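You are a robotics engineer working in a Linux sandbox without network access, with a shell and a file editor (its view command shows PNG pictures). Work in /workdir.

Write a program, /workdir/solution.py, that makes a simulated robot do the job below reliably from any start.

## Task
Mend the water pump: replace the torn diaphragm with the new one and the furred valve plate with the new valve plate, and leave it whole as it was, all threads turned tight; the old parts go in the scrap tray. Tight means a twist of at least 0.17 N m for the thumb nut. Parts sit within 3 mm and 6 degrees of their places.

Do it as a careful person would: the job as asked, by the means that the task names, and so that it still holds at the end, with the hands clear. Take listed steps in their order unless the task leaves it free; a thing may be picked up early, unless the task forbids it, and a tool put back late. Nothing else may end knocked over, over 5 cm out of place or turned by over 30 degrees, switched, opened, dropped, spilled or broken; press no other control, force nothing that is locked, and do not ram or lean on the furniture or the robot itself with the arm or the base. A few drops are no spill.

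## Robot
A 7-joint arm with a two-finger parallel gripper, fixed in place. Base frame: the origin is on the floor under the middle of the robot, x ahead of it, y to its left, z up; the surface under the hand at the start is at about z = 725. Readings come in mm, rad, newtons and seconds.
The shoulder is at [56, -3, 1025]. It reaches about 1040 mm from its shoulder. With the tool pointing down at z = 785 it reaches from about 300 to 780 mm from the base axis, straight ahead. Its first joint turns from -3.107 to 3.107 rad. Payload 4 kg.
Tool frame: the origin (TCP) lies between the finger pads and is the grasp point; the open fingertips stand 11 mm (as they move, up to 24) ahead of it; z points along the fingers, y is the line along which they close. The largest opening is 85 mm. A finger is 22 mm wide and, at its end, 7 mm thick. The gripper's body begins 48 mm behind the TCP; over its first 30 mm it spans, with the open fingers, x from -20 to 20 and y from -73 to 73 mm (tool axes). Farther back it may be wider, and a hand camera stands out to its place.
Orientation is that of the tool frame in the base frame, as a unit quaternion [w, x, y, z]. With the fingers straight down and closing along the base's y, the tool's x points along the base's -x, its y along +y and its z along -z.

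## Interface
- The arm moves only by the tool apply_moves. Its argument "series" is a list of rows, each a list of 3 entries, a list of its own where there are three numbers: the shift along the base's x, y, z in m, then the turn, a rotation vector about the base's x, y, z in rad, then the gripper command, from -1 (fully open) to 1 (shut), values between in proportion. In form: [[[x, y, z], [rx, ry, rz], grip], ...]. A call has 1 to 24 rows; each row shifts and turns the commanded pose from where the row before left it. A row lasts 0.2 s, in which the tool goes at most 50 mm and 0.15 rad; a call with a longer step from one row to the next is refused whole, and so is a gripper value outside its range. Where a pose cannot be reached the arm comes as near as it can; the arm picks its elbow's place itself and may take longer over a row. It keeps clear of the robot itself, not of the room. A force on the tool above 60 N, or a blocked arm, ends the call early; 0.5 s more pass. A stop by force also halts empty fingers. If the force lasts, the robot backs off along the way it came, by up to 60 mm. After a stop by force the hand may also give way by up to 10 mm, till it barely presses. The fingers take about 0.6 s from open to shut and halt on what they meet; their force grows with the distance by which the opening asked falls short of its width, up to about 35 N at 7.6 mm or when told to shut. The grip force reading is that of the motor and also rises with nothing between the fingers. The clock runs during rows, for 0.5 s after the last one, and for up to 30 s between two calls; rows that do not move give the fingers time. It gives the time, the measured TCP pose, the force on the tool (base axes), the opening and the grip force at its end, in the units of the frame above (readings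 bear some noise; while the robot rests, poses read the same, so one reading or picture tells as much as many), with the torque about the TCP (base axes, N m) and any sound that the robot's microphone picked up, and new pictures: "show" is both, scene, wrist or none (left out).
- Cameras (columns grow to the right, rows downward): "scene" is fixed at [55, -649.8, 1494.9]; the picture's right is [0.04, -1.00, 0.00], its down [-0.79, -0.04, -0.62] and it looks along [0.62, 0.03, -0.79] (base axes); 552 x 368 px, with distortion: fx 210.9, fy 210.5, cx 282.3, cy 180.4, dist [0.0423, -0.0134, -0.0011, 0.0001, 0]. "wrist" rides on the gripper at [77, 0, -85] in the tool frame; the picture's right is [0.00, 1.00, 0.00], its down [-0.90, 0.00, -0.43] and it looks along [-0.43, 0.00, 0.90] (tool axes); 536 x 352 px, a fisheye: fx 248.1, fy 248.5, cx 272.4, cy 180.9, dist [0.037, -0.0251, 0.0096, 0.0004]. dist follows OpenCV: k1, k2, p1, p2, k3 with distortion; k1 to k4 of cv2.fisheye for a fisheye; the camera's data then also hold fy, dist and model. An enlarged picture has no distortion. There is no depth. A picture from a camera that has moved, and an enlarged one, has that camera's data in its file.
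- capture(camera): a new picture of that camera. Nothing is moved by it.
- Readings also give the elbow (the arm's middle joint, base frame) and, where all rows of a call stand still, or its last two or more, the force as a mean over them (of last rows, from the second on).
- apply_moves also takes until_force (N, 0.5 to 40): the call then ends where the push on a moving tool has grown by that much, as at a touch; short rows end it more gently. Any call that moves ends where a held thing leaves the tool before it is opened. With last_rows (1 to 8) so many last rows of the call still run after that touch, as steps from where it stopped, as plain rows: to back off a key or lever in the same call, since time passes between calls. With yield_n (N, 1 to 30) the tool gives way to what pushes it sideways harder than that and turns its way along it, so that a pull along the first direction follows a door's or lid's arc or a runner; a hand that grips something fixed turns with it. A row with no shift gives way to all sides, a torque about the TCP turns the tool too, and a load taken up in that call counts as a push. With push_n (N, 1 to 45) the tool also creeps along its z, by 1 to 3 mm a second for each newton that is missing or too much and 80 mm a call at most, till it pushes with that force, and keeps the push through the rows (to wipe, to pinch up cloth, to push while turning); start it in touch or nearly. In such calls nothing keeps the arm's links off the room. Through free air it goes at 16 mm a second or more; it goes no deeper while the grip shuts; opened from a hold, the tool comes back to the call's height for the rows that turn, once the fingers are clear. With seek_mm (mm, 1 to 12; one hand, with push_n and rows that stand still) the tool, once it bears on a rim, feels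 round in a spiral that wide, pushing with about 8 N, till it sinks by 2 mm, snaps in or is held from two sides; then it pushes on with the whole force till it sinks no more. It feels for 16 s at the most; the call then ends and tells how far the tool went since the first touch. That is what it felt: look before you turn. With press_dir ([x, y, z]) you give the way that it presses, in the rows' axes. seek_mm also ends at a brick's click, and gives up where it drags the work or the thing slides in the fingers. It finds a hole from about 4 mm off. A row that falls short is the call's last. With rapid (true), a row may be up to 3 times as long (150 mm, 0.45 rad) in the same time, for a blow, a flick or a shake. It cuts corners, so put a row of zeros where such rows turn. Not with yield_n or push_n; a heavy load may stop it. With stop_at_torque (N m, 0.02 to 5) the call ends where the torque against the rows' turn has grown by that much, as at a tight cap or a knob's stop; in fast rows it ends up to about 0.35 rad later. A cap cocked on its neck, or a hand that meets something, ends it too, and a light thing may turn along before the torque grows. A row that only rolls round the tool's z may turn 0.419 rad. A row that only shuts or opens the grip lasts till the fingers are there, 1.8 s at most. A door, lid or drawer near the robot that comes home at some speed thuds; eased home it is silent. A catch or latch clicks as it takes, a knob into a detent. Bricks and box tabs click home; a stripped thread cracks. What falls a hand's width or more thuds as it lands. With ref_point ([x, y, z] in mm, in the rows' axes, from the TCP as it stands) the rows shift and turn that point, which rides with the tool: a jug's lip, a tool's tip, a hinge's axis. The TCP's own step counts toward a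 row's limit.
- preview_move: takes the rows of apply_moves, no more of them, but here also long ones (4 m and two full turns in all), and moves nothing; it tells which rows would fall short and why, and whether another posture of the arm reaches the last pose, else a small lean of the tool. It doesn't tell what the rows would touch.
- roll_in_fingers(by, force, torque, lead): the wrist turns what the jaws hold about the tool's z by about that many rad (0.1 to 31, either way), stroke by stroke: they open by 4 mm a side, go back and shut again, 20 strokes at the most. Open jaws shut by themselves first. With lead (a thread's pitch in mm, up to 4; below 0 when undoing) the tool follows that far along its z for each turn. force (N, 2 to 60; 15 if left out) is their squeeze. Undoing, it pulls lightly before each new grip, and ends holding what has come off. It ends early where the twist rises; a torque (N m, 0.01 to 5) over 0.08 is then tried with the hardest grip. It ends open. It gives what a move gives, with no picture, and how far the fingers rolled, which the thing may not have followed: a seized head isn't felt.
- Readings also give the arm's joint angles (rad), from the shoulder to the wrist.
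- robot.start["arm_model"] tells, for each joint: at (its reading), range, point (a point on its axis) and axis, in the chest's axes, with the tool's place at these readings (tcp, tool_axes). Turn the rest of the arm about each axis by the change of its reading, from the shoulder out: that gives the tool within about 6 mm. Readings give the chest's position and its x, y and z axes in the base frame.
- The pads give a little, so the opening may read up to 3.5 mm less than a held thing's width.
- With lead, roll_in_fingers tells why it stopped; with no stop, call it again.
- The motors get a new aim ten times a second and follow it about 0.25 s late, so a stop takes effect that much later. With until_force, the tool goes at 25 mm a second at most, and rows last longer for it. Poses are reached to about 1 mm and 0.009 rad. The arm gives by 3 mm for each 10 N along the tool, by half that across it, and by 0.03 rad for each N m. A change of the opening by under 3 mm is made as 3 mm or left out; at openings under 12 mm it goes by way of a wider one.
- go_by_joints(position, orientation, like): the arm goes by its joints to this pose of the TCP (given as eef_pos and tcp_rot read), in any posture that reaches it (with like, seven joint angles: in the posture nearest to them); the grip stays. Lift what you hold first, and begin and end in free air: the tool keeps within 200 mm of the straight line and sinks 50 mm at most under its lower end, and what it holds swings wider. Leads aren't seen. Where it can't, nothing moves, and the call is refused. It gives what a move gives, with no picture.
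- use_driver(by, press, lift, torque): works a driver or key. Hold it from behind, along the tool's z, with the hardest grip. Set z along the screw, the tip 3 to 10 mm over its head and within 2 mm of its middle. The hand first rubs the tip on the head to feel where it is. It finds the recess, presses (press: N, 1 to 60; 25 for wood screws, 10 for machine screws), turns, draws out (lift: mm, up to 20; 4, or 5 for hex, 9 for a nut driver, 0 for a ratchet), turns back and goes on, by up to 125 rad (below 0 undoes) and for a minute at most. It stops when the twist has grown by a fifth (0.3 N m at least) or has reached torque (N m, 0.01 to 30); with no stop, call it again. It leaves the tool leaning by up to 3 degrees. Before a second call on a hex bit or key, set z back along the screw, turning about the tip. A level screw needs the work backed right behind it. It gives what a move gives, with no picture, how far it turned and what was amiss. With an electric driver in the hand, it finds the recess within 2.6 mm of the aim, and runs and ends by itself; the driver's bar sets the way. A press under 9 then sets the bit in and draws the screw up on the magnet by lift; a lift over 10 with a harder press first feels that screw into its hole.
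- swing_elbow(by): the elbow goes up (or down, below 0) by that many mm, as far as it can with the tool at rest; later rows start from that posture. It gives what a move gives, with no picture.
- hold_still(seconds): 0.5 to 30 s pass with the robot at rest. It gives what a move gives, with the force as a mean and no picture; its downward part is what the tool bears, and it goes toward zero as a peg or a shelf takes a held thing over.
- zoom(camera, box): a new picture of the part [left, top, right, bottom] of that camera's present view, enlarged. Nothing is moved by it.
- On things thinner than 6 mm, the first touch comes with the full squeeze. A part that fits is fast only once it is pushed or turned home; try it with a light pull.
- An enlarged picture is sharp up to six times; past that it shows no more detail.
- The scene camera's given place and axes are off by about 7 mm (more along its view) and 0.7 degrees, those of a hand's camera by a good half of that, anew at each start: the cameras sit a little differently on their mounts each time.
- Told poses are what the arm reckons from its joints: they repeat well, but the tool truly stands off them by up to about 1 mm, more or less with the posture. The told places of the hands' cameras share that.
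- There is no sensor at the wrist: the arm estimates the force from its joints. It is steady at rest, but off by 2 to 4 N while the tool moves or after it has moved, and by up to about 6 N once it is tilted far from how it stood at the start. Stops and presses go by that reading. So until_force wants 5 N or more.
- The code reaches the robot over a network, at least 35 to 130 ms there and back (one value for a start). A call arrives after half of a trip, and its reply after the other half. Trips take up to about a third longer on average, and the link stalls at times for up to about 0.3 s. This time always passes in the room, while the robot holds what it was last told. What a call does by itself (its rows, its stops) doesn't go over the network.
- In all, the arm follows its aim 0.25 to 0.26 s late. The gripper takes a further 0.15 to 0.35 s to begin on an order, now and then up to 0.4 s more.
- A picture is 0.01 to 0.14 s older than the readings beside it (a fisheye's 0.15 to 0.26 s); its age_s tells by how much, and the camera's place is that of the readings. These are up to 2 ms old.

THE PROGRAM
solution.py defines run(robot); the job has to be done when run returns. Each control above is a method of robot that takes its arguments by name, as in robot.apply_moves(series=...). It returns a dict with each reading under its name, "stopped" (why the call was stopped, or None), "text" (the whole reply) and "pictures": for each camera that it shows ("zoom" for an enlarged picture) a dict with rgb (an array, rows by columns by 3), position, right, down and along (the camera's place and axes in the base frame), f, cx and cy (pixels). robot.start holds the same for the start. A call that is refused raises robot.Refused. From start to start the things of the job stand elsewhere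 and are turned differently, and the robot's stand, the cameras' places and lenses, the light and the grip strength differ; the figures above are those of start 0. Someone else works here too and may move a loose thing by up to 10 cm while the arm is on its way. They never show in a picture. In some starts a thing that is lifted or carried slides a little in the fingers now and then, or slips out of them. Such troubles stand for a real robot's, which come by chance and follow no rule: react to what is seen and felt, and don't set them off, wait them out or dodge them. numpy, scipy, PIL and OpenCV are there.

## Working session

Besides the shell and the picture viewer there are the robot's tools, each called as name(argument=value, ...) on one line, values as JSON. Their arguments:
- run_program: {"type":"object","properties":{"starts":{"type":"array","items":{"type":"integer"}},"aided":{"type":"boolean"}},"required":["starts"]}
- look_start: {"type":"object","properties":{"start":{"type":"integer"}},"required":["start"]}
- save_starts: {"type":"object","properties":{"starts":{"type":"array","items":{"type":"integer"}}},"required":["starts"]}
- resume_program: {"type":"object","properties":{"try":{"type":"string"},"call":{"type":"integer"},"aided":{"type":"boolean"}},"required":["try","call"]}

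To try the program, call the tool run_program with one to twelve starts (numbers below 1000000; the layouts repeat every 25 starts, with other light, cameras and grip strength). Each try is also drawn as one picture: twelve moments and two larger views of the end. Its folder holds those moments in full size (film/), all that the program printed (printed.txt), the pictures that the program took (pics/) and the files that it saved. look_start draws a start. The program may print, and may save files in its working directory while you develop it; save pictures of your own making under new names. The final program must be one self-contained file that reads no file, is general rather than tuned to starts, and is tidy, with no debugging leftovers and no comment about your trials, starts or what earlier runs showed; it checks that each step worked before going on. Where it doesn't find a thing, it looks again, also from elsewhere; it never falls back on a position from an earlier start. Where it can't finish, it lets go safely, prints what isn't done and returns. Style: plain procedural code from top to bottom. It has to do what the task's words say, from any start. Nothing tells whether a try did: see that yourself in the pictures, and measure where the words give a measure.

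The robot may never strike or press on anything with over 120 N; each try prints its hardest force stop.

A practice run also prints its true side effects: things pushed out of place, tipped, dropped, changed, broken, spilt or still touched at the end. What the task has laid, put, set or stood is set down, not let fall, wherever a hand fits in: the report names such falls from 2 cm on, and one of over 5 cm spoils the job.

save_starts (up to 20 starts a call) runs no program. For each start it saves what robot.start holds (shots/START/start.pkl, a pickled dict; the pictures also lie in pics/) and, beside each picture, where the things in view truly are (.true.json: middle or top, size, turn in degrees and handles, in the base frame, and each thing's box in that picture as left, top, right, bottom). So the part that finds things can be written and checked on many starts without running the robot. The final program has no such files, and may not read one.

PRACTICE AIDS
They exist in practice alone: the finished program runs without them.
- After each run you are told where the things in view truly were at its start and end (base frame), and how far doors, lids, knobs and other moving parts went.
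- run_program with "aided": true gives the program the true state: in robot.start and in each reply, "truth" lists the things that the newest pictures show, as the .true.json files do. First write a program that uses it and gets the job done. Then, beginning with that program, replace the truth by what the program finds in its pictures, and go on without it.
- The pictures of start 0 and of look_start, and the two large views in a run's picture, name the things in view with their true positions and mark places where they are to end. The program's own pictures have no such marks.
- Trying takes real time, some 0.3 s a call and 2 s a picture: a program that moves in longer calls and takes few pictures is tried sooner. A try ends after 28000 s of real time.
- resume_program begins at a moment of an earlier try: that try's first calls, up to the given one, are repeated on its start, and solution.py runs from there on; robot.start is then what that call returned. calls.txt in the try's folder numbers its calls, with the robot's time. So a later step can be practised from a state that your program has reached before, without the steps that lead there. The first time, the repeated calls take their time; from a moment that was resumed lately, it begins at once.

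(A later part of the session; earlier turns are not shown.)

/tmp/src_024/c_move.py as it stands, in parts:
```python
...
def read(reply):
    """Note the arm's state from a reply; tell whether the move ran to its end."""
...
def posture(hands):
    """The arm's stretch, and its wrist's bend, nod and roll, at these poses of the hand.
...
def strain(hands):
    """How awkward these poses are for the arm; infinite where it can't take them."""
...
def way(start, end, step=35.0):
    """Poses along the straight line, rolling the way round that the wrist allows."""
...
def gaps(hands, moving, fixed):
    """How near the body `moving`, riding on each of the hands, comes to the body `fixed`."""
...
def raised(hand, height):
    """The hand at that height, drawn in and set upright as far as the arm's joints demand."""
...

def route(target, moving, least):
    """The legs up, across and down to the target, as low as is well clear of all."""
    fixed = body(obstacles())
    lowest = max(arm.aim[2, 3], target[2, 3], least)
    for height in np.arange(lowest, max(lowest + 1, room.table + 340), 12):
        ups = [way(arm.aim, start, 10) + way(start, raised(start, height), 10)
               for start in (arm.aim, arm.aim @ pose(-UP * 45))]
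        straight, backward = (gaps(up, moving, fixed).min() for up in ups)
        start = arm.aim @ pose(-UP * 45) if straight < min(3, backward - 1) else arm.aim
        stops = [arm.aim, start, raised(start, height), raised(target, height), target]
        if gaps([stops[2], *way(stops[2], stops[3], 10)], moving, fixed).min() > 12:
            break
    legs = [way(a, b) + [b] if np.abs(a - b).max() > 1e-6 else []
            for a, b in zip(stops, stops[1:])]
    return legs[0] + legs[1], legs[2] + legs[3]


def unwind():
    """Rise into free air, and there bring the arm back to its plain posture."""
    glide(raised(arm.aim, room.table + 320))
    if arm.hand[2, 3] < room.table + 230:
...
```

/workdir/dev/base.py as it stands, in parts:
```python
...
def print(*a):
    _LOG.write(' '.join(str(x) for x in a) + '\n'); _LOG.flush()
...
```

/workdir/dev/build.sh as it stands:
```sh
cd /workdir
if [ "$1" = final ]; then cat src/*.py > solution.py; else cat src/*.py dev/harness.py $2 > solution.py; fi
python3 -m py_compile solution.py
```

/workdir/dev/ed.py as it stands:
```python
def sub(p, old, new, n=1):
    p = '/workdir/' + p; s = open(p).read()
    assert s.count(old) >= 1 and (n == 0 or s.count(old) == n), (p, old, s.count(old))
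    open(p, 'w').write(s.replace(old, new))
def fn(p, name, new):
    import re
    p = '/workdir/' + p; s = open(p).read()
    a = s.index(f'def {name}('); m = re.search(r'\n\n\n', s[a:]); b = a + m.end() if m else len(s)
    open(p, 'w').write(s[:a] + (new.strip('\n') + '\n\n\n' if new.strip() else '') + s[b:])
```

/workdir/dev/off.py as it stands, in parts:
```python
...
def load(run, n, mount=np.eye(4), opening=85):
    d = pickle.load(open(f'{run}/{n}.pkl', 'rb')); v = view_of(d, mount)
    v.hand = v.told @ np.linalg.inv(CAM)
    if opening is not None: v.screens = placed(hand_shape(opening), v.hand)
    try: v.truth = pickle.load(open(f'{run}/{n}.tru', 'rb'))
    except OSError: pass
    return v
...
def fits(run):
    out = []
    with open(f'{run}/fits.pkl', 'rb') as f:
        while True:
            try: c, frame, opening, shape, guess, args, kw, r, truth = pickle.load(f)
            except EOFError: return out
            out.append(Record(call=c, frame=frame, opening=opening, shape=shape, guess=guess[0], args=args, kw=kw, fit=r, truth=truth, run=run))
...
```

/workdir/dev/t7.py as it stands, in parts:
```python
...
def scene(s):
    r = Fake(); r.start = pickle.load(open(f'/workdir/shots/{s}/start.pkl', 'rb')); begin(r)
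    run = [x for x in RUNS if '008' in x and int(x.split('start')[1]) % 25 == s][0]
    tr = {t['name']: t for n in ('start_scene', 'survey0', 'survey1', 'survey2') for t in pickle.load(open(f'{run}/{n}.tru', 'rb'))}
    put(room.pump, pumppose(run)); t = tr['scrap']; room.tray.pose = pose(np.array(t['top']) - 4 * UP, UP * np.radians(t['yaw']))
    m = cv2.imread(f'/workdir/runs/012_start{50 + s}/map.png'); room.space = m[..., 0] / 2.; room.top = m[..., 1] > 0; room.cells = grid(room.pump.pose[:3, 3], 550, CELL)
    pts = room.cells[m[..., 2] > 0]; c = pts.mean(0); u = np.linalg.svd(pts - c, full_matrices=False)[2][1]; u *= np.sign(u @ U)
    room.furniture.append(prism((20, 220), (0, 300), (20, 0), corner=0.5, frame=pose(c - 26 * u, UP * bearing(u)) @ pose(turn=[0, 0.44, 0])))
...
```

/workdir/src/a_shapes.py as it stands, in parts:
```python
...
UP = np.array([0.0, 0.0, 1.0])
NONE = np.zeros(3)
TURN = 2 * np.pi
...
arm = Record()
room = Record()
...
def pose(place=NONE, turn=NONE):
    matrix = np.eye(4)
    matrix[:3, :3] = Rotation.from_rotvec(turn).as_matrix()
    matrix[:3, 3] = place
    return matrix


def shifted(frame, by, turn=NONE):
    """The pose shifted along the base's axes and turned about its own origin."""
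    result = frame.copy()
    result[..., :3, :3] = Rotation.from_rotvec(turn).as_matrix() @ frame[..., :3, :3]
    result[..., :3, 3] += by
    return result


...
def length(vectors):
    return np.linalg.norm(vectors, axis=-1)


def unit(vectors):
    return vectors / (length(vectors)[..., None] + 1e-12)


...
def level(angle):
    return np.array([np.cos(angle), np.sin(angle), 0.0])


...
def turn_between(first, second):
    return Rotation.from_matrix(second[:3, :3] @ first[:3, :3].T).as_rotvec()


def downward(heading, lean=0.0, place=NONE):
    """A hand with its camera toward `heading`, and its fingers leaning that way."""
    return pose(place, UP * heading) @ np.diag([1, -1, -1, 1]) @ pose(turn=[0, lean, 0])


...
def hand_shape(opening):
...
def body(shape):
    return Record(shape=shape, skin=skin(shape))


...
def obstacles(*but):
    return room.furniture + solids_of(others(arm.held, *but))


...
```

```bash
cd /workdir && cat > dev/t27.py <<'EOF'
import pickle, sys
from types import SimpleNamespace
f = open(f'/workdir/runs/{sys.argv[1]}/fits.pkl', 'rb'); last = None; lc = None
while True:
    try: r = pickle.load(f)
    except EOFError: break
    t = [(x['centre'], x['yaw']) for x in r[-1] if x['name'] == 'pump motor']
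    if t:
        if t != last: print(lc, '->', r[0], t)
        last = t; lc = r[0]
EOF
python3 dev/t27.py 026_start229; sed -n 108,120p runs/026_start229/calls.txt | cut -c1-200; awk '$1>=695 && $1<=790' runs/026_start229/log.txt | cut -c1-230
```

```text
None -> 2 [([258.0, -499.0, 788.0], -135.0)]
111 -> 119 [([256.0, -489.0, 788.0], -128.0)]
257 -> 262 [([247.0, -490.0, 788.0], -129.0)]
455 -> 489 [([247.0, -489.0, 788.0], -129.0)]
504 -> 536 [([248.0, -490.0, 788.0], -129.0)]
687 -> 720 [([248.0, -489.0, 788.0], -129.0)]
108 258.0 s apply_moves
109 259.4 s apply_moves
110 261.2 s apply_moves
111 261.3 s zoom
112 263.6 s apply_moves
113 268.9 s apply_moves
114 274.4 s apply_moves
115 279.8 s apply_moves
116 284.6 s apply_moves
117 293.3 s go_by_joints
118 298.3 s apply_moves
119 298.4 s zoom
120 301.1 s apply_moves
   702 #255  < unscrew thumb nut 3 =  at[ 214.  -494.7  867.5] tilt0 err[0.  0.3 9.5] dyaw0.0 truetilt0 STROKES 5.5(853,-172) 4.2(854,69) 4.4(855,-39) 4.3(855,-148) 4.3(856,98) 4.4(857,-13) 4.3(857,-127) 4.3(858,122) 1.6(858,-148)
   703 #257  - take_hold thumb nut = True at[ 214.  -494.7  867.5] tilt0 err[0.  0.3 9.5] dyaw0.0 truetilt0 hand[ 213.6 -494.7  890.7] lean0 j7=1.43/2.15 w=24.8 q0.42@257 q0.64@257 q0.62@257 q0.64@257 q0.64@257 q0.73@257 
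   703 #257  > move thumb nut 
   703 #257   - plan thumb nut slope0 lean 1>1 roll 2.1>0.0 goal[ 453.2 -450.9  724.9] 0s
   703 #257   > bring thumb nut 
   704 #258    !STOP stopped in row 3: the held thing left the tool; the commanded pose is now the measured one [-1.2, -0.2, 0.8]
   704 #258   < bring RAISED Slipped('a part slipped out of the fingers') hand[ 215.  -495.4  937.2] lean0 j7=1.48/2.16 w=0.0
   704 #258   > find_again thumb nut
   704 #258    > find thumb nut [ 216.  -494.5  906.9] True
   710 #262     - fits_at thumb nut [ 203.2 -543.4  737.4] True = []  q0.07@262 .19 .34 .29 .25 
   710 #263     - fits_at thumb nut [ 220.7 -520.9  737.4] True = [fit0.80 fit0.76 fit0.83 fit0.76]  q0.00@263 .80 .76 .13 .19 .48 .32 .39 .28 .27 .83 .76 .25 .48 .57 10s
   723 #266      - refresh thumb nut = True at[ 201.9 -495.7  853.6] tilt10 err[-3.1 -1.7 -4.4] dyaw0.0 truetilt0  q0.89@266 
   723 #266     - shows_from_nearer thumb nut = True at[ 201.9 -495.7  853.6] tilt10 err[-3.1 -1.7 -4.4] dyaw0.0 truetilt0  q0.89@266 7s
   723 #266    < find thumb nut [ 216.  -494.5  906.9] True =  at[ 201.9 -495.7  853.6] tilt10 err[-3.1 -1.7 -4.4] dyaw0.0 truetilt0   25s
   723 #266   < find_again thumb nut =  at[ 201.9 -495.7  853.6] tilt10 err[-3.1 -1.7 -4.4] dyaw0.0 truetilt0   25s
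   723 #266   - plan thumb nut slope0 lean 10>0 roll 0.3>0.1 goal[ 453.2 -450.9  724.9] 0s
   723 #266   > pick thumb nut 
   726 #268    - refresh thumb nut = True at[ 206.5 -495.5  862.5] tilt0 err[ 1.5 -1.5  4.5] dyaw0.0 truetilt0  q0.78@268 
   726 #268    - plan thumb nut slope0 lean 0>0 roll 0.1>0.1 goal[ 453.2 -450.9  724.9] 0s
   726 #268   < pick thumb nut  = False at[ 206.5 -495.5  862.5] tilt0 err[ 1.5 -1.5  4.5] dyaw0.0 truetilt0   
   726 #268   > pick thumb nut 
   730 #271    - refresh thumb nut = True at[ 205.8 -495.8  862.3] tilt0 err[ 0.8 -1.8  4.3] dyaw0.0 truetilt0  q0.71@271 
   735 #276    - take_hold thumb nut = True at[ 205.8 -495.8  862.3] tilt0 err[ 0.8 -1.8  4.3] dyaw0.0 truetilt0 hand[ 205.1 -495.6  886.2] lean0 j7=-0.52/-0.03 w=24.8 q0.60@276 q0.74@276 q0.79@276 q0.81@276 q0.80@276 q0.81@276 
   737 #277    - lift thumb nut = True at[ 205.4 -493.9  866.7] tilt0 err[-0.6  1.1 -0.3] dyaw0.0 truetilt0 hand[ 206.1 -496.2  894.6] lean0 j7=-0.51/-0.03 w=24.8  
   737 #277   < pick thumb nut  = True at[ 205.4 -493.9  866.7] tilt0 err[-0.6  1.1 -0.3] dyaw0.0 truetilt0   13s
   737 #277   > bring thumb nut 
   742 #280    - check_hold thumb nut = True at[ 453.3 -450.8  755.9] tilt1 err[-0.7  0.2 -0.1] dyaw0.0 truetilt0  q0.80@280 
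   749 #287    - lower thumb nut   = True at[ 453.4 -450.7  737.2] tilt0 err[-0.6  0.3 -0.8] dyaw0.0 truetilt0 hand[ 454.7 -452.1  764.8] lean0 j7=-0.42/0.07 w=24.8 F[-1.1,0.3,0.6]z764.8 8s
   749 #287   < bring thumb nut  = True at[ 453.4 -450.7  737.2] tilt0 err[-0.6  0.3 -0.8] dyaw0.0 truetilt0   15s
   749 #287   > release thumb nut 
   752 #290    - refresh thumb nut  = True at[ 454.3 -450.7  737.3] tilt0 err[0.3 0.3 0.3] dyaw0.0 truetilt0  q0.80@290 
   752 #290   < release thumb nut  =  at[ 454.3 -450.7  737.3] tilt0 err[0.3 0.3 0.3] dyaw0.0 truetilt0   
   752 #290   - sits thumb nut  = True at[ 454.3 -450.7  737.3] tilt0 err[0.3 0.3 0.3] dyaw0.0 truetilt0   
   752 #290  < move thumb nut  =  at[ 454.3 -450.7  737.3] tilt0 err[0.3 0.3 0.3] dyaw0.0 truetilt0   64s
   752 #290 < take_off thumb nut 3 =  at[ 454.3 -450.7  737.3] tilt0 err[0.3 0.3 0.3] dyaw0.0 truetilt0   345s
   752 #290 > move pump head 
   752 #290  > pick pump head 
   756 #293   - refresh pump head = True at[ 247.  -489.8  830.7] tilt0 err[-0.   0.2 -1.3] dyaw-0.1 truetilt0  q0.67@293 
   756 #293  < pick pump head  = False at[ 247.  -489.8  830.7] tilt0 err[-0.   0.2 -1.3] dyaw-0.1 truetilt0   
   756 #293  > pick pump head 
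   758 #295   - refresh pump head = True at[ 246.9 -489.9  830.6] tilt0 err[-0.1  0.1 -1.4] dyaw-0.1 truetilt0  q0.66@295 
   763 #299   - take_hold pump head = True at[ 246.9 -489.9  830.6] tilt0 err[-0.1  0.1 -1.4] dyaw-0.1 truetilt0 hand[ 247.  -489.5  863.2] lean0 j7=-0.04/0.52 w=34.0 q0.61@299 q0.60@299 
   766 #300   - lift pump head = True at[ 246.4 -489.7  878.7] tilt0 err[-0.6  0.3 -1.3] dyaw-0.4 truetilt0 hand[ 246.5 -489.9  911.1] lean0 j7=0.00/0.52 w=34.0  6s
   766 #300  < pick pump head  = True at[ 246.4 -489.7  878.7] tilt0 err[-0.6  0.3 -1.3] dyaw-0.4 truetilt0   15s
   766 #300  > bring pump head 
   771 #303   - check_hold pump head = True at[ 418.5 -258.1  766.7] tilt0 err[-0.5 -0.1 -1.3] dyaw-0.0 truetilt0  q0.66@303 
   771 #303   - plan pump head slope0 lean 1>0 roll 0.1>0.1 goal[ 418.2 -258.4  724.9] 0s
   776 #307   - lower pump head   = True at[ 418.4 -258.2  748.9] tilt0 err[-0.6  0.8 -1.1] dyaw-0.0 truetilt0 hand[ 418.4 -258.4  781.2] lean0 j7=-0.66/0.11 w=34.0 F[-0.8,0.2,-0.3]z781.2 
   776 #307  < bring pump head  = True at[ 418.4 -258.2  748.9] tilt0 err[-0.6  0.8 -1.1] dyaw-0.0 truetilt0   12s
   776 #307  > release pump head 
   779 #310   - refresh pump head  = True at[ 419.  -258.6  748.9] tilt0 err[ 0.   0.4 -1.1] dyaw0.0 truetilt0  q0.74@310 
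   779 #310  < release pump head  =  at[ 419.  -258.6  748.9] tilt0 err[ 0.   0.4 -1.1] dyaw0.0 truetilt0   
   779 #310  - sits pump head  = True at[ 419.  -258.6  748.9] tilt0 err[ 0.   0.4 -1.1] dyaw0.0 truetilt0   
   779 #310 < move pump head  =  at[ 419.  -258.6  748.9] tilt0 err[ 0.   0.4 -1.1] dyaw0.0 truetilt0   34s
   779 #310 > scrap furred valve plate 92.00
   784 #313  - refresh pump  = True at[ 246.9 -489.4  787.9] tilt0 err[-0.1  0.6 -0.1] dyaw-0.2 truetilt0  q0.78@313 
   784 #313  > move furred valve plate 
   784 #313   - plan furred valve plate slope0 lean 0>0 roll 0.3>0.0 goal[  33.5 -695.7  728.7] 1s
   784 #313   > pick furred valve plate 
   788 #315    - refresh furred valve plate = True at[ 246.6 -489.6  822.8] tilt0 err[-0.4  0.4 -0.2] dyaw-0.9 truetilt0  q0.79@315 
```

```bash
cd /workdir && cat > /tmp/e.py <<'EOF'
exec(open('/workdir/dev/ed.py').read())
fn('src/c_move.py', 'way', '''def way(start, end, step=35.0, laps=0):
    """Poses along the straight line, rolling the short way round but for `laps` full turns."""
    axis = np.cross(start[:3, 2], end[:3, 2])
    swing = unit(axis) * np.arctan2(length(axis), start[:3, 2] @ end[:3, 2])
    twist = turn_between(shifted(start, NONE, swing), end) @ end[:3, 2] + laps * TURN
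    shift = (end - start)[:3, 3]
    count = int(max(length(shift) / step, np.hypot(twist, length(swing)) / 0.14)) + 1
    return [shifted(start @ pose(turn=UP * twist * part), shift * part, swing * part)
            for part in np.linspace(0, 1, count + 1)[1:]]
''')
fn('src/c_move.py', 'route', '''def route(target, moving, least):
    """The way up, and that across and down to the target, as low as is well clear of all.

    On its way across, the hand rolls the way round that the wrist allows.
    """
    fixed = body(obstacles())
    lowest = max(arm.aim[2, 3], target[2, 3], least)
    for height in np.arange(lowest, max(lowest + 1, room.table + 340), 12):
        ups = [way(arm.aim, start, 10) + way(start, raised(start, height), 10)
               for start in (arm.aim, arm.aim @ pose(-UP * 45))]
        straight, backward = (gaps(up, moving, fixed).min() for up in ups)
        start = arm.aim @ pose(-UP * 45) if straight < min(3, backward - 1) else arm.aim
        here, there = raised(start, height), raised(target, height)
        rolls = posture(np.array([start, here, *way(here, there), target])).roll
        laps = round(np.unwrap([arm.roll, *rolls])[-1] / TURN)
        if gaps([here, *way(here, there, 10, laps)], moving, fixed).min() > 12:
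            break
    return (leg(arm.aim, start) + leg(start, here),
            leg(here, there, laps) + leg(there, target))
''')
sub('src/c_move.py', 'def route(target', '''def leg(start, end, laps=0):
    """The way with a halt at its end; none if there is no way to go."""
    return way(start, end, laps=laps) + [end] if laps or np.abs(start - end).max() > 1e-6 else []


def route(target''')
sub('src/c_move.py', '''    return (leg(arm.aim, start) + leg(start, here),
            leg(here, there, laps) + leg(there, target))''', '''    return leg(arm.aim, start) + leg(start, here), leg(here, there, laps) + leg(there, target)''')
EOF
python3 /tmp/e.py; sed -n '/^def way/,/^def rise/p;/^def leg/,$p' src/c_move.py; awk 'length > 100' src/*.py; grep -l SHORT runs/02[0-6]*/log.txt; grep -h SHORT runs/02[0-6]*/log.txt | cut -c1-200; grep -h 'unscrew thumb nut 3 =' runs/026_start229/log.txt
```

```text
def way(start, end, step=35.0, laps=0):
    """Poses along the straight line, rolling the short way round but for `laps` full turns."""
    axis = np.cross(start[:3, 2], end[:3, 2])
    swing = unit(axis) * np.arctan2(length(axis), start[:3, 2] @ end[:3, 2])
    twist = turn_between(shifted(start, NONE, swing), end) @ end[:3, 2] + laps * TURN
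    shift = (end - start)[:3, 3]
    count = int(max(length(shift) / step, np.hypot(twist, length(swing)) / 0.14)) + 1
    return [shifted(start @ pose(turn=UP * twist * part), shift * part, swing * part)
            for part in np.linspace(0, 1, count + 1)[1:]]


def glide(target, step=35.0, **stops):
    return follow(way(arm.aim, target, step), **stops)


def rise(by, step=35.0, **stops):
def leg(start, end, laps=0):
    """The way with a halt at its end; none if there is no way to go."""
    return way(start, end, laps=laps) + [end] if laps or np.abs(start - end).max() > 1e-6 else []


def route(target, moving, least):
    """The way up, and that across and down to the target, as low as is well clear of all.

    On its way across, the hand rolls the way round that the wrist allows.
    """
    fixed = body(obstacles())
    lowest = max(arm.aim[2, 3], target[2, 3], least)
    for height in np.arange(lowest, max(lowest + 1, room.table + 340), 12):
        ups = [way(arm.aim, start, 10) + way(start, raised(start, height), 10)
               for start in (arm.aim, arm.aim @ pose(-UP * 45))]
        straight, backward = (gaps(up, moving, fixed).min() for up in ups)
        start = arm.aim @ pose(-UP * 45) if straight < min(3, backward - 1) else arm.aim
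        here, there = raised(start, height), raised(target, height)
        rolls = posture(np.array([start, here, *way(here, there), target])).roll
        laps = round(np.unwrap([arm.roll, *rolls])[-1] / TURN)
        if gaps([here, *way(here, there, 10, laps)], moving, fixed).min() > 12:
            break
    return leg(arm.aim, start) + leg(start, here), leg(here, there, laps) + leg(there, target)


def unwind():
    """Rise into free air, and there bring the arm back to its plain posture."""
    glide(raised(arm.aim, room.table + 320))
    if arm.hand[2, 3] < room.table + 230:
        return
    outward = bearing(arm.hand[:3, 3] - SHOULDER)
    place = SHOULDER * (1, 1, 0) + 450 * level(outward) + UP * (room.table + 340)
    x, y, z, w = Rotation.from_matrix(downward(outward)[:3, :3]).as_quat().tolist()
    try:
        read(arm.robot.go_by_joints(position=place.tolist(), orientation=[w, x, y, z],
                                    like=[float(outward), 0.3, 0, 1.45, 0, 1.4, 0]))
    except arm.robot.Refused:
        glide(downward(outward, 0, place))


def travel(target, opening=None):
    """Go to a pose anywhere; the jaws take up the opening on the way."""
    opening = arm.asked if opening is None else opening
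    moving = body(hand_shape(arm.opening)
                  + (placed(arm.held.shape, arm.in_hand) if arm.held else hand_shape(opening)))
    for attempt in range(4):
        if attempt > 1 or abs(arm.roll - posture(arm.hand).roll) > (1.6 if arm.held else 1.1):
            unwind()
        up, onward = route(target, moving, room.table + 250 if attempt else 0)
        if follow(up):
            arm.asked = opening
            if follow(onward + [target]) and is_at(target, 7):
                return
    raise Blocked("the arm's way is blocked")


runs/021_start150/log.txt
runs/021_start151/log.txt
runs/021_start152/log.txt
runs/021_start153/log.txt
runs/021_start154/log.txt
runs/021_start157/log.txt
runs/021_start159/log.txt
runs/022_start154/log.txt
runs/022_start181/log.txt
runs/026_start229/log.txt
   716 #259   !SHORT row 22 (row 22: joint 7 at its end (1 is at the shoulder); short by 1.0 mm and 0.122 rad) [-0.894, 1.724, -2.368, 0.611, 1.515, 1.915, 3.058]
  1156 #512   !SHORT row 11 (row 11: joint 7 at its end (1 is at the shoulder); short by 2.0 mm and 0.105 rad) [-0.012, 1.82, 2.445, 0.944, -1.337, 1.881, -3.058]
   927 #424    !SHORT row 15 (row 15: joint 7 at its end (1 is at the shoulder); short by 0.0 mm and 0.07 rad) [-0.058, 1.901, 2.267, 0.986, -1.414, 1.778, -3.053]
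   402 #173   !SHORT row 1 (row 1: joint 6 at its end (1 is at the shoulder); short by 14.0 mm and 0.0 rad) [-0.887, 1.384, -0.239, 0.459, 0.038, 2.054, -0.293]
   402 #174   !SHORT row 1 (row 1: joint 6 at its end (1 is at the shoulder); short by 11.0 mm and 0.017 rad) [-0.864, 1.314, -0.086, 0.51, -0.093, 2.051, -0.255]
   403 #175   !SHORT row 1 (row 1: joint 6 at its end (1 is at the shoulder); short by 9.0 mm and 0.017 rad) [-0.876, 1.269, -0.133, 0.545, -0.061, 2.054, -0.272]
   404 #176   !SHORT row 1 (row 1: joint 6 at its end (1 is at the shoulder); short by 20.0 mm and 0.017 rad) [-0.88, 1.243, -0.133, 0.555, -0.065, 2.054, -0.278]
   405 #177   !SHORT row 1 (row 1: joint 6 at its end (1 is at the shoulder); short by 17.0 mm and 0.017 rad) [-0.892, 1.215, -0.175, 0.578, -0.038, 2.053, -0.293]
   406 #178   !SHORT row 1 (row 1: joint 6 at its end (1 is at the shoulder); short by 26.0 mm and 0.0 rad) [-0.894, 1.199, -0.175, 0.586, -0.038, 2.053, -0.291]
   406 #179  !SHORT row 1 (row 1: joint 6 at its end (1 is at the shoulder); short by 9.0 mm and 0.0 rad) [-0.899, 1.173, -0.175, 0.607, -0.044, 2.047, -0.298]
  1580 #699   !SHORT row 15 (row 15: joint 7 at its end (1 is at the shoulder); short by 2.0 mm and 0.07 rad) [-0.319, 1.358, 1.843, 1.677, -1.496, 1.801, -3.061]
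  1263 #554    !SHORT row 11 (row 11: joint 6 at its end (1 is at the shoulder); short by 14.0 mm and 0.07 rad) [-0.672, 1.101, 0.134, 0.651, 0.206, 2.054, 0.576]
  1264 #555    !SHORT row 1 (row 1: joint 6 at its end (1 is at the shoulder); short by 17.0 mm and 0.0 rad) [-0.6, 1.098, 0.377, 0.658, 0.051, 2.049, 0.668]
  1265 #556    !SHORT row 1 (row 1: joint 6 at its end (1 is at the shoulder); short by 21.0 mm and 0.017 rad) [-0.6, 1.089, 0.377, 0.654, 0.054, 2.054, 0.667]
  1266 #557    !SHORT row 1 (row 1: joint 6 at its end (1 is at the shoulder); short by 29.0 mm and 0.0 rad) [-0.59, 1.08, 0.412, 0.661, 0.033, 2.053, 0.681]
  1266 #558    !SHORT row 1 (row 1: joint 6 at its end (1 is at the shoulder); short by 29.0 mm and 0.0 rad) [-0.592, 1.077, 0.412, 0.658, 0.035, 2.059, 0.684]
  1267 #559    !SHORT row 1 (row 1: joint 6 at its end (1 is at the shoulder); short by 21.0 mm and 0.0 rad) [-0.585, 1.063, 0.412, 0.668, 0.044, 2.053, 0.689]
  1268 #560  !SHORT row 1 (row 1: joint 6 at its end (1 is at the shoulder); short by 24.0 mm and 0.017 rad) [-0.585, 1.049, 0.412, 0.67, 0.042, 2.053, 0.689]
  1273 #562    !SHORT row 6 (row 6: joint 6 at its end (1 is at the shoulder); short by 2.0 mm and 0.052 rad) [-0.571, 0.784, 0.379, 0.787, 0.056, 2.047, 0.466]
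  1274 #563    !SHORT row 1 (row 1: joint 6 at its end (1 is at the shoulder); short by 3.0 mm and 0.105 rad) [-0.536, 0.794, 0.48, 0.784, 0.003, 2.054, 0.518]
  1279 #566    !SHORT row 6 (row 6: joint 6 at its end (1 is at the shoulder); short by 6.0 mm and 0.157 rad) [-0.581, 0.784, 0.326, 0.785, 0.091, 2.051, 0.463]
  1285 #569    !SHORT row 6 (row 6: joint 6 at its end (1 is at the shoulder); short by 4.0 mm and 0.14 rad) [-0.548, 0.791, 0.438, 0.782, 0.023, 2.054, 0.49]
  1291 #572    !SHORT row 6 (row 6: joint 6 at its end (1 is at the shoulder); short by 4.0 mm and 0.14 rad) [-0.569, 0.782, 0.372, 0.787, 0.054, 2.047, 0.468]
  1291 #573    !SHORT row 1 (row 1: joint 6 at its end (1 is at the shoulder); short by 3.0 mm and 0.105 rad) [-0.539, 0.789, 0.463, 0.791, 0.007, 2.046, 0.504]
  1297 #576    !SHORT row 6 (row 6: joint 6 at its end (1 is at the shoulder); short by 4.0 mm and 0.14 rad) [-0.553, 0.785, 0.424, 0.789, 0.028, 2.047, 0.487]
  1302 #579    !SHORT row 6 (row 6: joint 6 at its end (1 is at the shoulder); short by 4.0 mm and 0.14 rad) [-0.557, 0.785, 0.408, 0.787, 0.035, 2.049, 0.478]
  1308 #582    !SHORT row 6 (row 6: joint 6 at its end (1 is at the shoulder); short by 4.0 mm and 0.14 rad) [-0.576, 0.78, 0.365, 0.789, 0.056, 2.047, 0.457]
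  1309 #583    !SHORT row 1 (row 1: joint 6 at its end (1 is at the shoulder); short by 4.0 mm and 0.105 rad) [-0.539, 0.792, 0.466, 0.785, 0.002, 2.053, 0.51]
  1314 #586    !SHORT row 6 (row 6: joint 6 at its end (1 is at the shoulder); short by 4.0 mm and 0.14 rad) [-0.569, 0.78, 0.372, 0.789, 0.056, 2.046, 0.466]
  1320 #589    !SHORT row 6 (row 6: joint 6 at its end (1 is at the shoulder); short by 4.0 mm and 0.14 rad) [-0.532, 0.789, 0.48, 0.792, -0.003, 2.047, 0.506]
  1326 #592    !SHORT row 6 (row 6: joint 6 at its end (1 is at the shoulder); short by 4.0 mm and 0.14 rad) [-0.585, 0.778, 0.33, 0.787, 0.08, 2.049, 0.45]
  1326 #593    !SHORT row 1 (row 1: joint 6 at its end (1 is at the shoulder); short by 3.0 mm and 0.105 rad) [-0.538, 0.789, 0.464, 0.791, 0.007, 2.047, 0.504]
  1332 #596    !SHORT row 6 (row 6: joint 6 at its end (1 is at the shoulder); short by 4.0 mm and 0.14 rad) [-0.559, 0.789, 0.414, 0.782, 0.031, 2.054, 0.482]
  1338 #599    !SHORT row 6 (row 6: joint 6 at its end (1 is at the shoulder); short by 4.0 mm and 0.14 rad) [-0.559, 0.787, 0.407, 0.785, 0.037, 2.051, 0.478]
  1343 #602    !SHORT row 6 (row 6: joint 6 at its end (1 is at the shoulder); short by 4.0 mm and 0.14 rad) [-0.543, 0.791, 0.456, 0.784, 0.007, 2.054, 0.494]
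  1344 #603    !SHORT row 1 (row 1: joint 6 at its end (1 is at the shoulder); short by 4.0 mm and 0.105 rad) [-0.541, 0.789, 0.454, 0.789, 0.012, 2.049, 0.501]
  1350 #606    !SHORT row 6 (row 6: joint 6 at its end (1 is at the shoulder); short by 2.0 mm and 0.07 rad) [-0.543, 0.794, 0.459, 0.782, 0.007, 2.054, 0.503]
  1355 #609    !SHORT row 6 (row 6: joint 6 at its end (1 is at the shoulder); short by 4.0 mm and 0.14 rad) [-0.572, 0.784, 0.368, 0.785, 0.056, 2.053, 0.461]
  1361 #612    !SHORT row 6 (row 6: joint 6 at its end (1 is at the shoulder); short by 4.0 mm and 0.14 rad) [-0.546, 0.789, 0.44, 0.787, 0.019, 2.053, 0.499]
  1362 #613    !SHORT row 1 (row 1: joint 6 at its end (1 is at the shoulder); short by 4.0 mm and 0.087 rad) [-0.548, 0.787, 0.438, 0.789, 0.019, 2.051, 0.499]
  1367 #616    !SHORT row 6 (row 6: joint 6 at its end (1 is at the shoulder); short by 4.0 mm and 0.122 rad) [-0.572, 0.784, 0.38, 0.782, 0.045, 2.053, 0.466]
  1373 #619    !SHORT row 6 (row 6: joint 6 at its end (1 is at the shoulder); short by 4.0 mm and 0.14 rad) [-0.572, 0.784, 0.375, 0.785, 0.049, 2.053, 0.468]
  1379 #622    !SHORT row 6 (row 6: joint 6 at its end (1 is at the shoulder); short by 4.0 mm and 0.14 rad) [-0.553, 0.785, 0.422, 0.785, 0.026, 2.049, 0.485]
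  1379 #623    !SHORT row 1 (row 1: joint 6 at its end (1 is at the shoulder); short by 3.0 mm and 0.105 rad) [-0.531, 0.791, 0.48, 0.792, -0.002, 2.044, 0.511]
  1385 #626    !SHORT row 6 (row 6: joint 6 at its end (1 is at the shoulder); short by 6.0 mm and 0.14 rad) [-0.576, 0.784, 0.349, 0.787, 0.075, 2.051, 0.475]
  1390 #629    !SHORT row 6 (row 6: joint 6 at its end (1 is at the shoulder); short by 4.0 mm and 0.122 rad) [-0.585, 0.78, 0.34, 0.784, 0.068, 2.051, 0.456]
  1396 #632    !SHORT row 6 (row 6: joint 6 at its end (1 is at the shoulder); short by 4.0 mm and 0.14 rad) [-0.572, 0.785, 0.372, 0.782, 0.054, 2.054, 0.466]
  1397 #633    !SHORT row 1 (row 1: joint 6 at its end (1 is at the shoulder); short by 3.0 mm and 0.105 rad) [-0.539, 0.792, 0.468, 0.785, 0.002, 2.053, 0.503]
  1402 #636    !SHORT row 6 (row 6: joint 6 at its end (1 is at the shoulder); short by 4.0 mm and 0.14 rad) [-0.534, 0.791, 0.48, 0.789, -0.003, 2.049, 0.508]
  1408 #639    !SHORT row 6 (row 6: joint 6 at its end (1 is at the shoulder); short by 4.0 mm and 0.14 rad) [-0.534, 0.794, 0.482, 0.785, -0.003, 2.054, 0.508]
  1414 #642    !SHORT row 6 (row 6: joint 6 at its end (1 is at the shoulder); short by 5.0 mm and 0.14 rad) [-0.536, 0.791, 0.469, 0.791, 0.005, 2.047, 0.508]
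  1415 #643    !SHORT row 1 (row 1: joint 6 at its end (1 is at the shoulder); short by 4.0 mm and 0.105 rad) [-0.534, 0.789, 0.466, 0.794, 0.012, 2.044, 0.513]
  1420 #646    !SHORT row 6 (row 6: joint 6 at its end (1 is at the shoulder); short by 4.0 mm and 0.14 rad) [-0.562, 0.785, 0.4, 0.784, 0.037, 2.053, 0.471]
  1426 #649    !SHORT row 6 (row 6: joint 6 at its end (1 is at the shoulder); short by 4.0 mm and 0.14 rad) [-0.569, 0.785, 0.372, 0.782, 0.059, 2.053, 0.464]
  1432 #652    !SHORT row 6 (row 6: joint 6 at its end (1 is at the shoulder); short by 4.0 mm and 0.14 rad) [-0.532, 0.791, 0.48, 0.787, -0.005, 2.051, 0.511]
  1432 #653    !SHORT row 1 (row 1: joint 6 at its end (1 is at the shoulder); short by 4.0 mm and 0.105 rad) [-0.534, 0.792, 0.48, 0.787, -0.003, 2.051, 0.511]
  1438 #656    !SHORT row 6 (row 6: joint 6 at its end (1 is at the shoulder); short by 6.0 mm and 0.14 rad) [-0.562, 0.784, 0.372, 0.798, 0.07, 2.044, 0.483]
  1444 #659    !SHORT row 6 (row 6: joint 6 at its end (1 is at the shoulder); short by 4.0 mm and 0.14 rad) [-0.621, 0.771, 0.239, 0.787, 0.122, 2.047, 0.414]
  1449 #662    !SHORT row 6 (row 6: joint 6 at its end (1 is at the shoulder); short by 5.0 mm and 0.14 rad) [-0.538, 0.791, 0.463, 0.787, 0.01, 2.049, 0.499]
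  1450 #663    !SHORT row 1 (row 1: joint 6 at its end (1 is at the shoulder); short by 3.0 mm and 0.105 rad) [-0.539, 0.792, 0.459, 0.787, 0.012, 2.051, 0.506]
  1456 #666    !SHORT row 6 (row 6: joint 6 at its end (1 is at the shoulder); short by 4.0 mm and 0.14 rad) [-0.55, 0.787, 0.44, 0.785, 0.016, 2.051, 0.492]
  1461 #669    !SHORT row 6 (row 6: joint 6 at its end (1 is at the shoulder); short by 4.0 mm and 0.14 rad) [-0.552, 0.789, 0.436, 0.784, 0.019, 2.053, 0.49]
  1467 #672    !SHORT row 6 (row 6: joint 6 at its end (1 is at the shoulder); short by 4.0 mm and 0.14 rad) [-0.564, 0.787, 0.398, 0.782, 0.038, 2.054, 0.478]
  1468 #673    !SHORT row 1 (row 1: joint 6 at its end (1 is at the shoulder); short by 3.0 mm and 0.105 rad) [-0.541, 0.789, 0.456, 0.787, 0.01, 2.049, 0.508]
  1473 #676    !SHORT row 6 (row 6: joint 6 at its end (1 is at the shoulder); short by 4.0 mm and 0.14 rad) [-0.576, 0.784, 0.356, 0.785, 0.066, 2.049, 0.463]
  1479 #679    !SHORT row 6 (row 6: joint 6 at its end (1 is at the shoulder); short by 4.0 mm and 0.14 rad) [-0.569, 0.782, 0.375, 0.787, 0.052, 2.049, 0.466]
  1484 #682    !SHORT row 6 (row 6: joint 6 at its end (1 is at the shoulder); short by 4.0 mm and 0.122 rad) [-0.588, 0.78, 0.332, 0.784, 0.072, 2.051, 0.449]
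  1485 #683    !SHORT row 1 (row 1: joint 6 at its end (1 is at the shoulder); short by 3.0 mm and 0.105 rad) [-0.541, 0.789, 0.449, 0.789, 0.019, 2.047, 0.499]
  1490 #686    !SHORT row 6 (row 6: joint 6 at its end (1 is at the shoulder); short by 4.0 mm and 0.14 rad) [-0.576, 0.784, 0.356, 0.784, 0.063, 2.053, 0.456]
  1496 #689    !SHORT row 6 (row 6: joint 6 at its end (1 is at the shoulder); short by 4.0 mm and 0.14 rad) [-0.555, 0.785, 0.405, 0.787, 0.044, 2.051, 0.476]
  1502 #692    !SHORT row 6 (row 6: joint 6 at its end (1 is at the shoulder); short by 6.0 mm and 0.14 rad) [-0.559, 0.789, 0.393, 0.787, 0.054, 2.051, 0.483]
  1503 #693    !SHORT row 1 (row 1: joint 6 at its end (1 is at the shoulder); short by 4.0 mm and 0.087 rad) [-0.525, 0.798, 0.487, 0.792, 0.007, 2.053, 0.532]
  1508 #696    !SHORT row 6 (row 6: joint 6 at its end (1 is at the shoulder); short by 6.0 mm and 0.157 rad) [-0.581, 0.784, 0.326, 0.785, 0.094, 2.053, 0.464]
  1514 #699    !SHORT row 6 (row 6: joint 6 at its end (1 is at the shoulder); short by 4.0 mm and 0.14 rad) [-0.585, 0.782, 0.344, 0.782, 0.066, 2.053, 0.457]
  1519 #702    !SHORT row 6 (row 6: joint 6 at its end (1 is at the shoulder); short by 6.0 mm and 0.157 rad) [-0.586, 0.784, 0.318, 0.78, 0.094, 2.056, 0.459]
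  1520 #703    !SHORT row 1 (row 1: joint 6 at its end (1 is at the shoulder); short by 3.0 mm and 0.087 rad) [-0.553, 0.785, 0.403, 0.784, 0.054, 2.053, 0.504]
  1526 #706    !SHORT row 6 (row 6: joint 6 at its end (1 is at the shoulder); short by 6.0 mm and 0.14 rad) [-0.559, 0.787, 0.393, 0.791, 0.056, 2.051, 0.487]
  1531 #709    !SHORT row 6 (row 6: joint 6 at its end (1 is at the shoulder); short by 4.0 mm and 0.14 rad) [-0.564, 0.784, 0.391, 0.785, 0.045, 2.049, 0.473]
  1537 #712    !SHORT row 6 (row 6: joint 6 at its end (1 is at the shoulder); short by 4.0 mm and 0.14 rad) [-0.534, 0.791, 0.471, 0.791, 0.003, 2.049, 0.504]
  1538 #713    !SHORT row 1 (row 1: joint 6 at its end (1 is at the shoulder); short by 4.0 mm and 0.105 rad) [-0.536, 0.791, 0.469, 0.791, 0.003, 2.049, 0.504]
  1543 #716    !SHORT row 6 (row 6: joint 6 at its end (1 is at the shoulder); short by 4.0 mm and 0.14 rad) [-0.581, 0.782, 0.34, 0.782, 0.073, 2.054, 0.454]
  1548 #719    !SHORT row 6 (row 6: joint 6 at its end (1 is at the shoulder); short by 5.0 mm and 0.105 rad) [-0.602, 0.775, 0.25, 0.794, 0.145, 2.044, 0.454]
  1554 #722    !SHORT row 6 (row 6: joint 6 at its end (1 is at the shoulder); short by 4.0 mm and 0.14 rad) [-0.538, 0.791, 0.475, 0.787, -0.002, 2.049, 0.506]
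  1555 #723    !SHORT row 1 (row 1: joint 6 at its end (1 is at the shoulder); short by 3.0 mm and 0.105 rad) [-0.534, 0.787, 0.471, 0.794, 0.002, 2.044, 0.511]
  1561 #726    !SHORT row 6 (row 6: joint 6 at its end (1 is at the shoulder); short by 4.0 mm and 0.14 rad) [-0.564, 0.784, 0.398, 0.785, 0.038, 2.051, 0.473]
  1566 #729    !SHORT row 6 (row 6: joint 6 at its end (1 is at the shoulder); short by 4.0 mm and 0.14 rad) [-0.572, 0.782, 0.368, 0.785, 0.054, 2.049, 0.459]
  1572 #732    !SHORT row 6 (row 6: joint 6 at its end (1 is at the shoulder); short by 4.0 mm and 0.14 rad) [-0.571, 0.782, 0.372, 0.791, 0.054, 2.047, 0.463]
  1572 #733    !SHORT row 1 (row 1: joint 6 at its end (1 is at the shoulder); short by 4.0 mm and 0.105 rad) [-0.536, 0.792, 0.471, 0.787, 0.002, 2.053, 0.515]
  1578 #736    !SHORT row 6 (row 6: joint 6 at its end (1 is at the shoulder); short by 4.0 mm and 0.14 rad) [-0.569, 0.784, 0.382, 0.785, 0.047, 2.049, 0.469]
  1584 #739    !SHORT row 6 (row 6: joint 6 at its end (1 is at the shoulder); short by 4.0 mm and 0.14 rad) [-0.557, 0.785, 0.412, 0.787, 0.031, 2.047, 0.483]
  1589 #742    !SHORT row 6 (row 6: joint 6 at its end (1 is at the shoulder); short by 4.0 mm and 0.14 rad) [-0.565, 0.785, 0.4, 0.784, 0.037, 2.053, 0.478]
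  1590 #743    !SHORT row 1 (row 1: joint 6 at its end (1 is at the shoulder); short by 4.0 mm and 0.105 rad) [-0.541, 0.791, 0.463, 0.789, 0.007, 2.049, 0.51]
  1596 #746    !SHORT row 6 (row 6: joint 6 at its end (1 is at the shoulder); short by 4.0 mm and 0.14 rad) [-0.579, 0.78, 0.342, 0.787, 0.075, 2.049, 0.454]
  1601 #749    !SHORT row 6 (row 6: joint 6 at its end (1 is at the shoulder); short by 4.0 mm and 0.14 rad) [-0.541, 0.792, 0.468, 0.785, 0.0, 2.051, 0.504]
  1607 #752    !SHORT row 6 (row 6: joint 6 at its end (1 is at the shoulder); short by 5.0 mm and 0.14 rad) [-0.534, 0.791, 0.48, 0.791, -0.005, 2.047, 0.506]
  1608 #753    !SHORT row 1 (row 1: joint 6 at its end (1 is at the shoulder); short by 4.0 mm and 0.105 rad) [-0.534, 0.791, 0.478, 0.791, -0.003, 2.047, 0.506]
  1613 #756    !SHORT row 6 (row 6: joint 6 at its end (1 is at the shoulder); short by 4.0 mm and 0.14 rad) [-0.539, 0.789, 0.459, 0.791, 0.01, 2.047, 0.497]
  1619 #759    !SHORT row 6 (row 6: joint 6 at its end (1 is at the shoulder); short by 4.0 mm and 0.14 rad) [-0.585, 0.78, 0.339, 0.784, 0.07, 2.053, 0.452]
  1624 #762    !SHORT row 6 (row 6: joint 6 at its end (1 is at the shoulder); short by 4.0 mm and 0.14 rad) [-0.567, 0.787, 0.387, 0.78, 0.045, 2.054, 0.476]
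  1625 #763    !SHORT row 1 (row 1: joint 6 at its end (1 is at the shoulder); short by 3.0 mm and 0.087 rad) [-0.553, 0.791, 0.429, 0.784, 0.023, 2.051, 0.492]
  1631 #766    !SHORT row 6 (row 6: joint 6 at its end (1 is at the shoulder); short by 4.0 mm and 0.14 rad) [-0.545, 0.787, 0.452, 0.792, 0.01, 2.046, 0.499]
  1636 #769    !SHORT row 6 (row 6: joint 6 at its end (1 is at the shoulder); short by 4.0 mm and 0.14 rad) [-0.534, 0.792, 0.478, 0.787, -0.003, 2.049, 0.511]
  1642 #772    !SHORT row 6 (row 6: joint 6 at its end (1 is at the shoulder); short by 4.0 mm and 0.14 rad) [-0.557, 0.787, 0.415, 0.785, 0.03, 2.051, 0.482]
  1643 #773    !SHORT row 1 (row 1: joint 6 at its end (1 is at the shoulder); short by 3.0 mm and 0.105 rad) [-0.531, 0.791, 0.483, 0.792, -0.003, 2.046, 0.517]
  1649 #776    !SHORT row 6 (row 6: joint 6 at its end (1 is at the shoulder); short by 4.0 mm and 0.14 rad) [-0.545, 0.792, 0.452, 0.784, 0.01, 2.053, 0.492]
  1654 #779    !SHORT row 6 (row 6: joint 6 at its end (1 is at the shoulder); short by 4.0 mm and 0.14 rad) [-0.585, 0.782, 0.349, 0.782, 0.059, 2.053, 0.452]
  1391 #557   !SHORT row 11 (row 11: joint 6, 7 at its end (1 is at the shoulder); short by 2.0 mm and 0.122 rad) [-0.082, 1.705, 2.414, 0.949, -1.552, 2.053, -3.063]
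  1450 #622   !SHORT row 12 (row 12: joint 7 at its end (1 is at the shoulder); short by 1.0 mm and 0.07 rad) [0.08, 1.859, 2.454, 1.466, -1.545, 1.946, -3.063]
   631 #228     !SHORT row 19 (row 19: joint 7 at its end (1 is at the shoulder); short by 1.0 mm and 0.14 rad) [-0.848, 1.393, -0.993, 1.182, 1.614, 1.855, 3.061]
  1534 #667   !SHORT row 20 (row 20: joint 7 at its end (1 is at the shoulder); short by 0.0 mm and 0.122 rad) [-1.456, 1.6, -1.812, 1.461, 1.606, 1.782, 3.061]
   274 #114    !SHORT row 21 (row 21: joint 7 at its end (1 is at the shoulder); short by 0.0 mm and 0.07 rad) [-1.855, 2.018, -2.257, 1.799, 1.588, 1.733, 3.067]
  1418 #595   !SHORT row 11 (row 11: joint 7 at its end (1 is at the shoulder); short by 2.0 mm and 0.122 rad) [-0.171, 1.613, 2.218, 0.826, -1.407, 1.96, -3.058]
   702 #255  < unscrew thumb nut 3 =  at[ 214.  -494.7  867.5] tilt0 err[0.  0.3 9.5] dyaw0.0 truetilt0 STROKES 5.5(853,-172) 4.2(854,69) 4.4(855,-39) 4.3(855,-148) 4.3(856,98) 4.4(857,-13) 4.3(857,-127) 4.3(858,122) 1.6(858,-148) 5.1(859,143)  278s
```

```bash
cd /workdir && cat > dev/t28.py <<'EOF'
__name__ = 'x'
exec(open('/workdir/dev/t7.py').read())
scene(4); rng = np.random.default_rng(0); bad = 0; worst = []
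def rnd():
    while True:
        h = pose(room.pump.pose[:3, 3] + [*rng.normal(0, 150, 2), rng.uniform(60, 300)], rng.uniform(0, 0.9) * level(rng.uniform(0, TURN))) @ downward(rng.uniform(0, TURN))
        if strain(h) < np.inf and gaps([h], mv, body(obstacles())) > 5: return h
mv = body(hand_shape(40))
for k in range(150):
    a, b = rnd(), rnd(); arm.aim = arm.hand = a; arm.roll = float(posture(a).roll) + rng.uniform(-0.3, 0.3)
    up, on = route(b, mv, 0); p = posture(np.array([a] + up + on))
    r = np.abs(np.unwrap(p.roll)).max(); worst.append((r, p.nod.min(), p.bend.min(), p.bend.max(), p.stretch.min(), p.stretch.max()))
w = np.array(worst); np.set_printoptions(precision=2, suppress=True)
print(np.sort(w[:, 0])[-8:], np.sort(w[:, 1])[:8], np.sort(w[:, 2])[:8], np.sort(w[:, 3])[-8:], np.sort(w[:, 4])[:5], np.sort(w[:, 5])[-5:], sep='\n')
EOF
timeout 550 python3 dev/t28.py
```

```text
[2.52 2.52 2.54 2.56 2.57 2.58 2.79 2.81]
[0.14 0.16 0.18 0.22 0.22 0.22 0.24 0.24]
[0.24 0.24 0.25 0.27 0.39 0.41 0.45 0.52]
[1.89 1.89 1.94 1.94 1.96 1.96 1.97 1.98]
[290.51 300.34 301.53 303.24 304.  ]
[729.57 730.44 733.   733.   733.  ]
```

```bash
cd /workdir && sh dev/build.sh dev && cp -r src /tmp/src_027
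```

```text
(no output)
```

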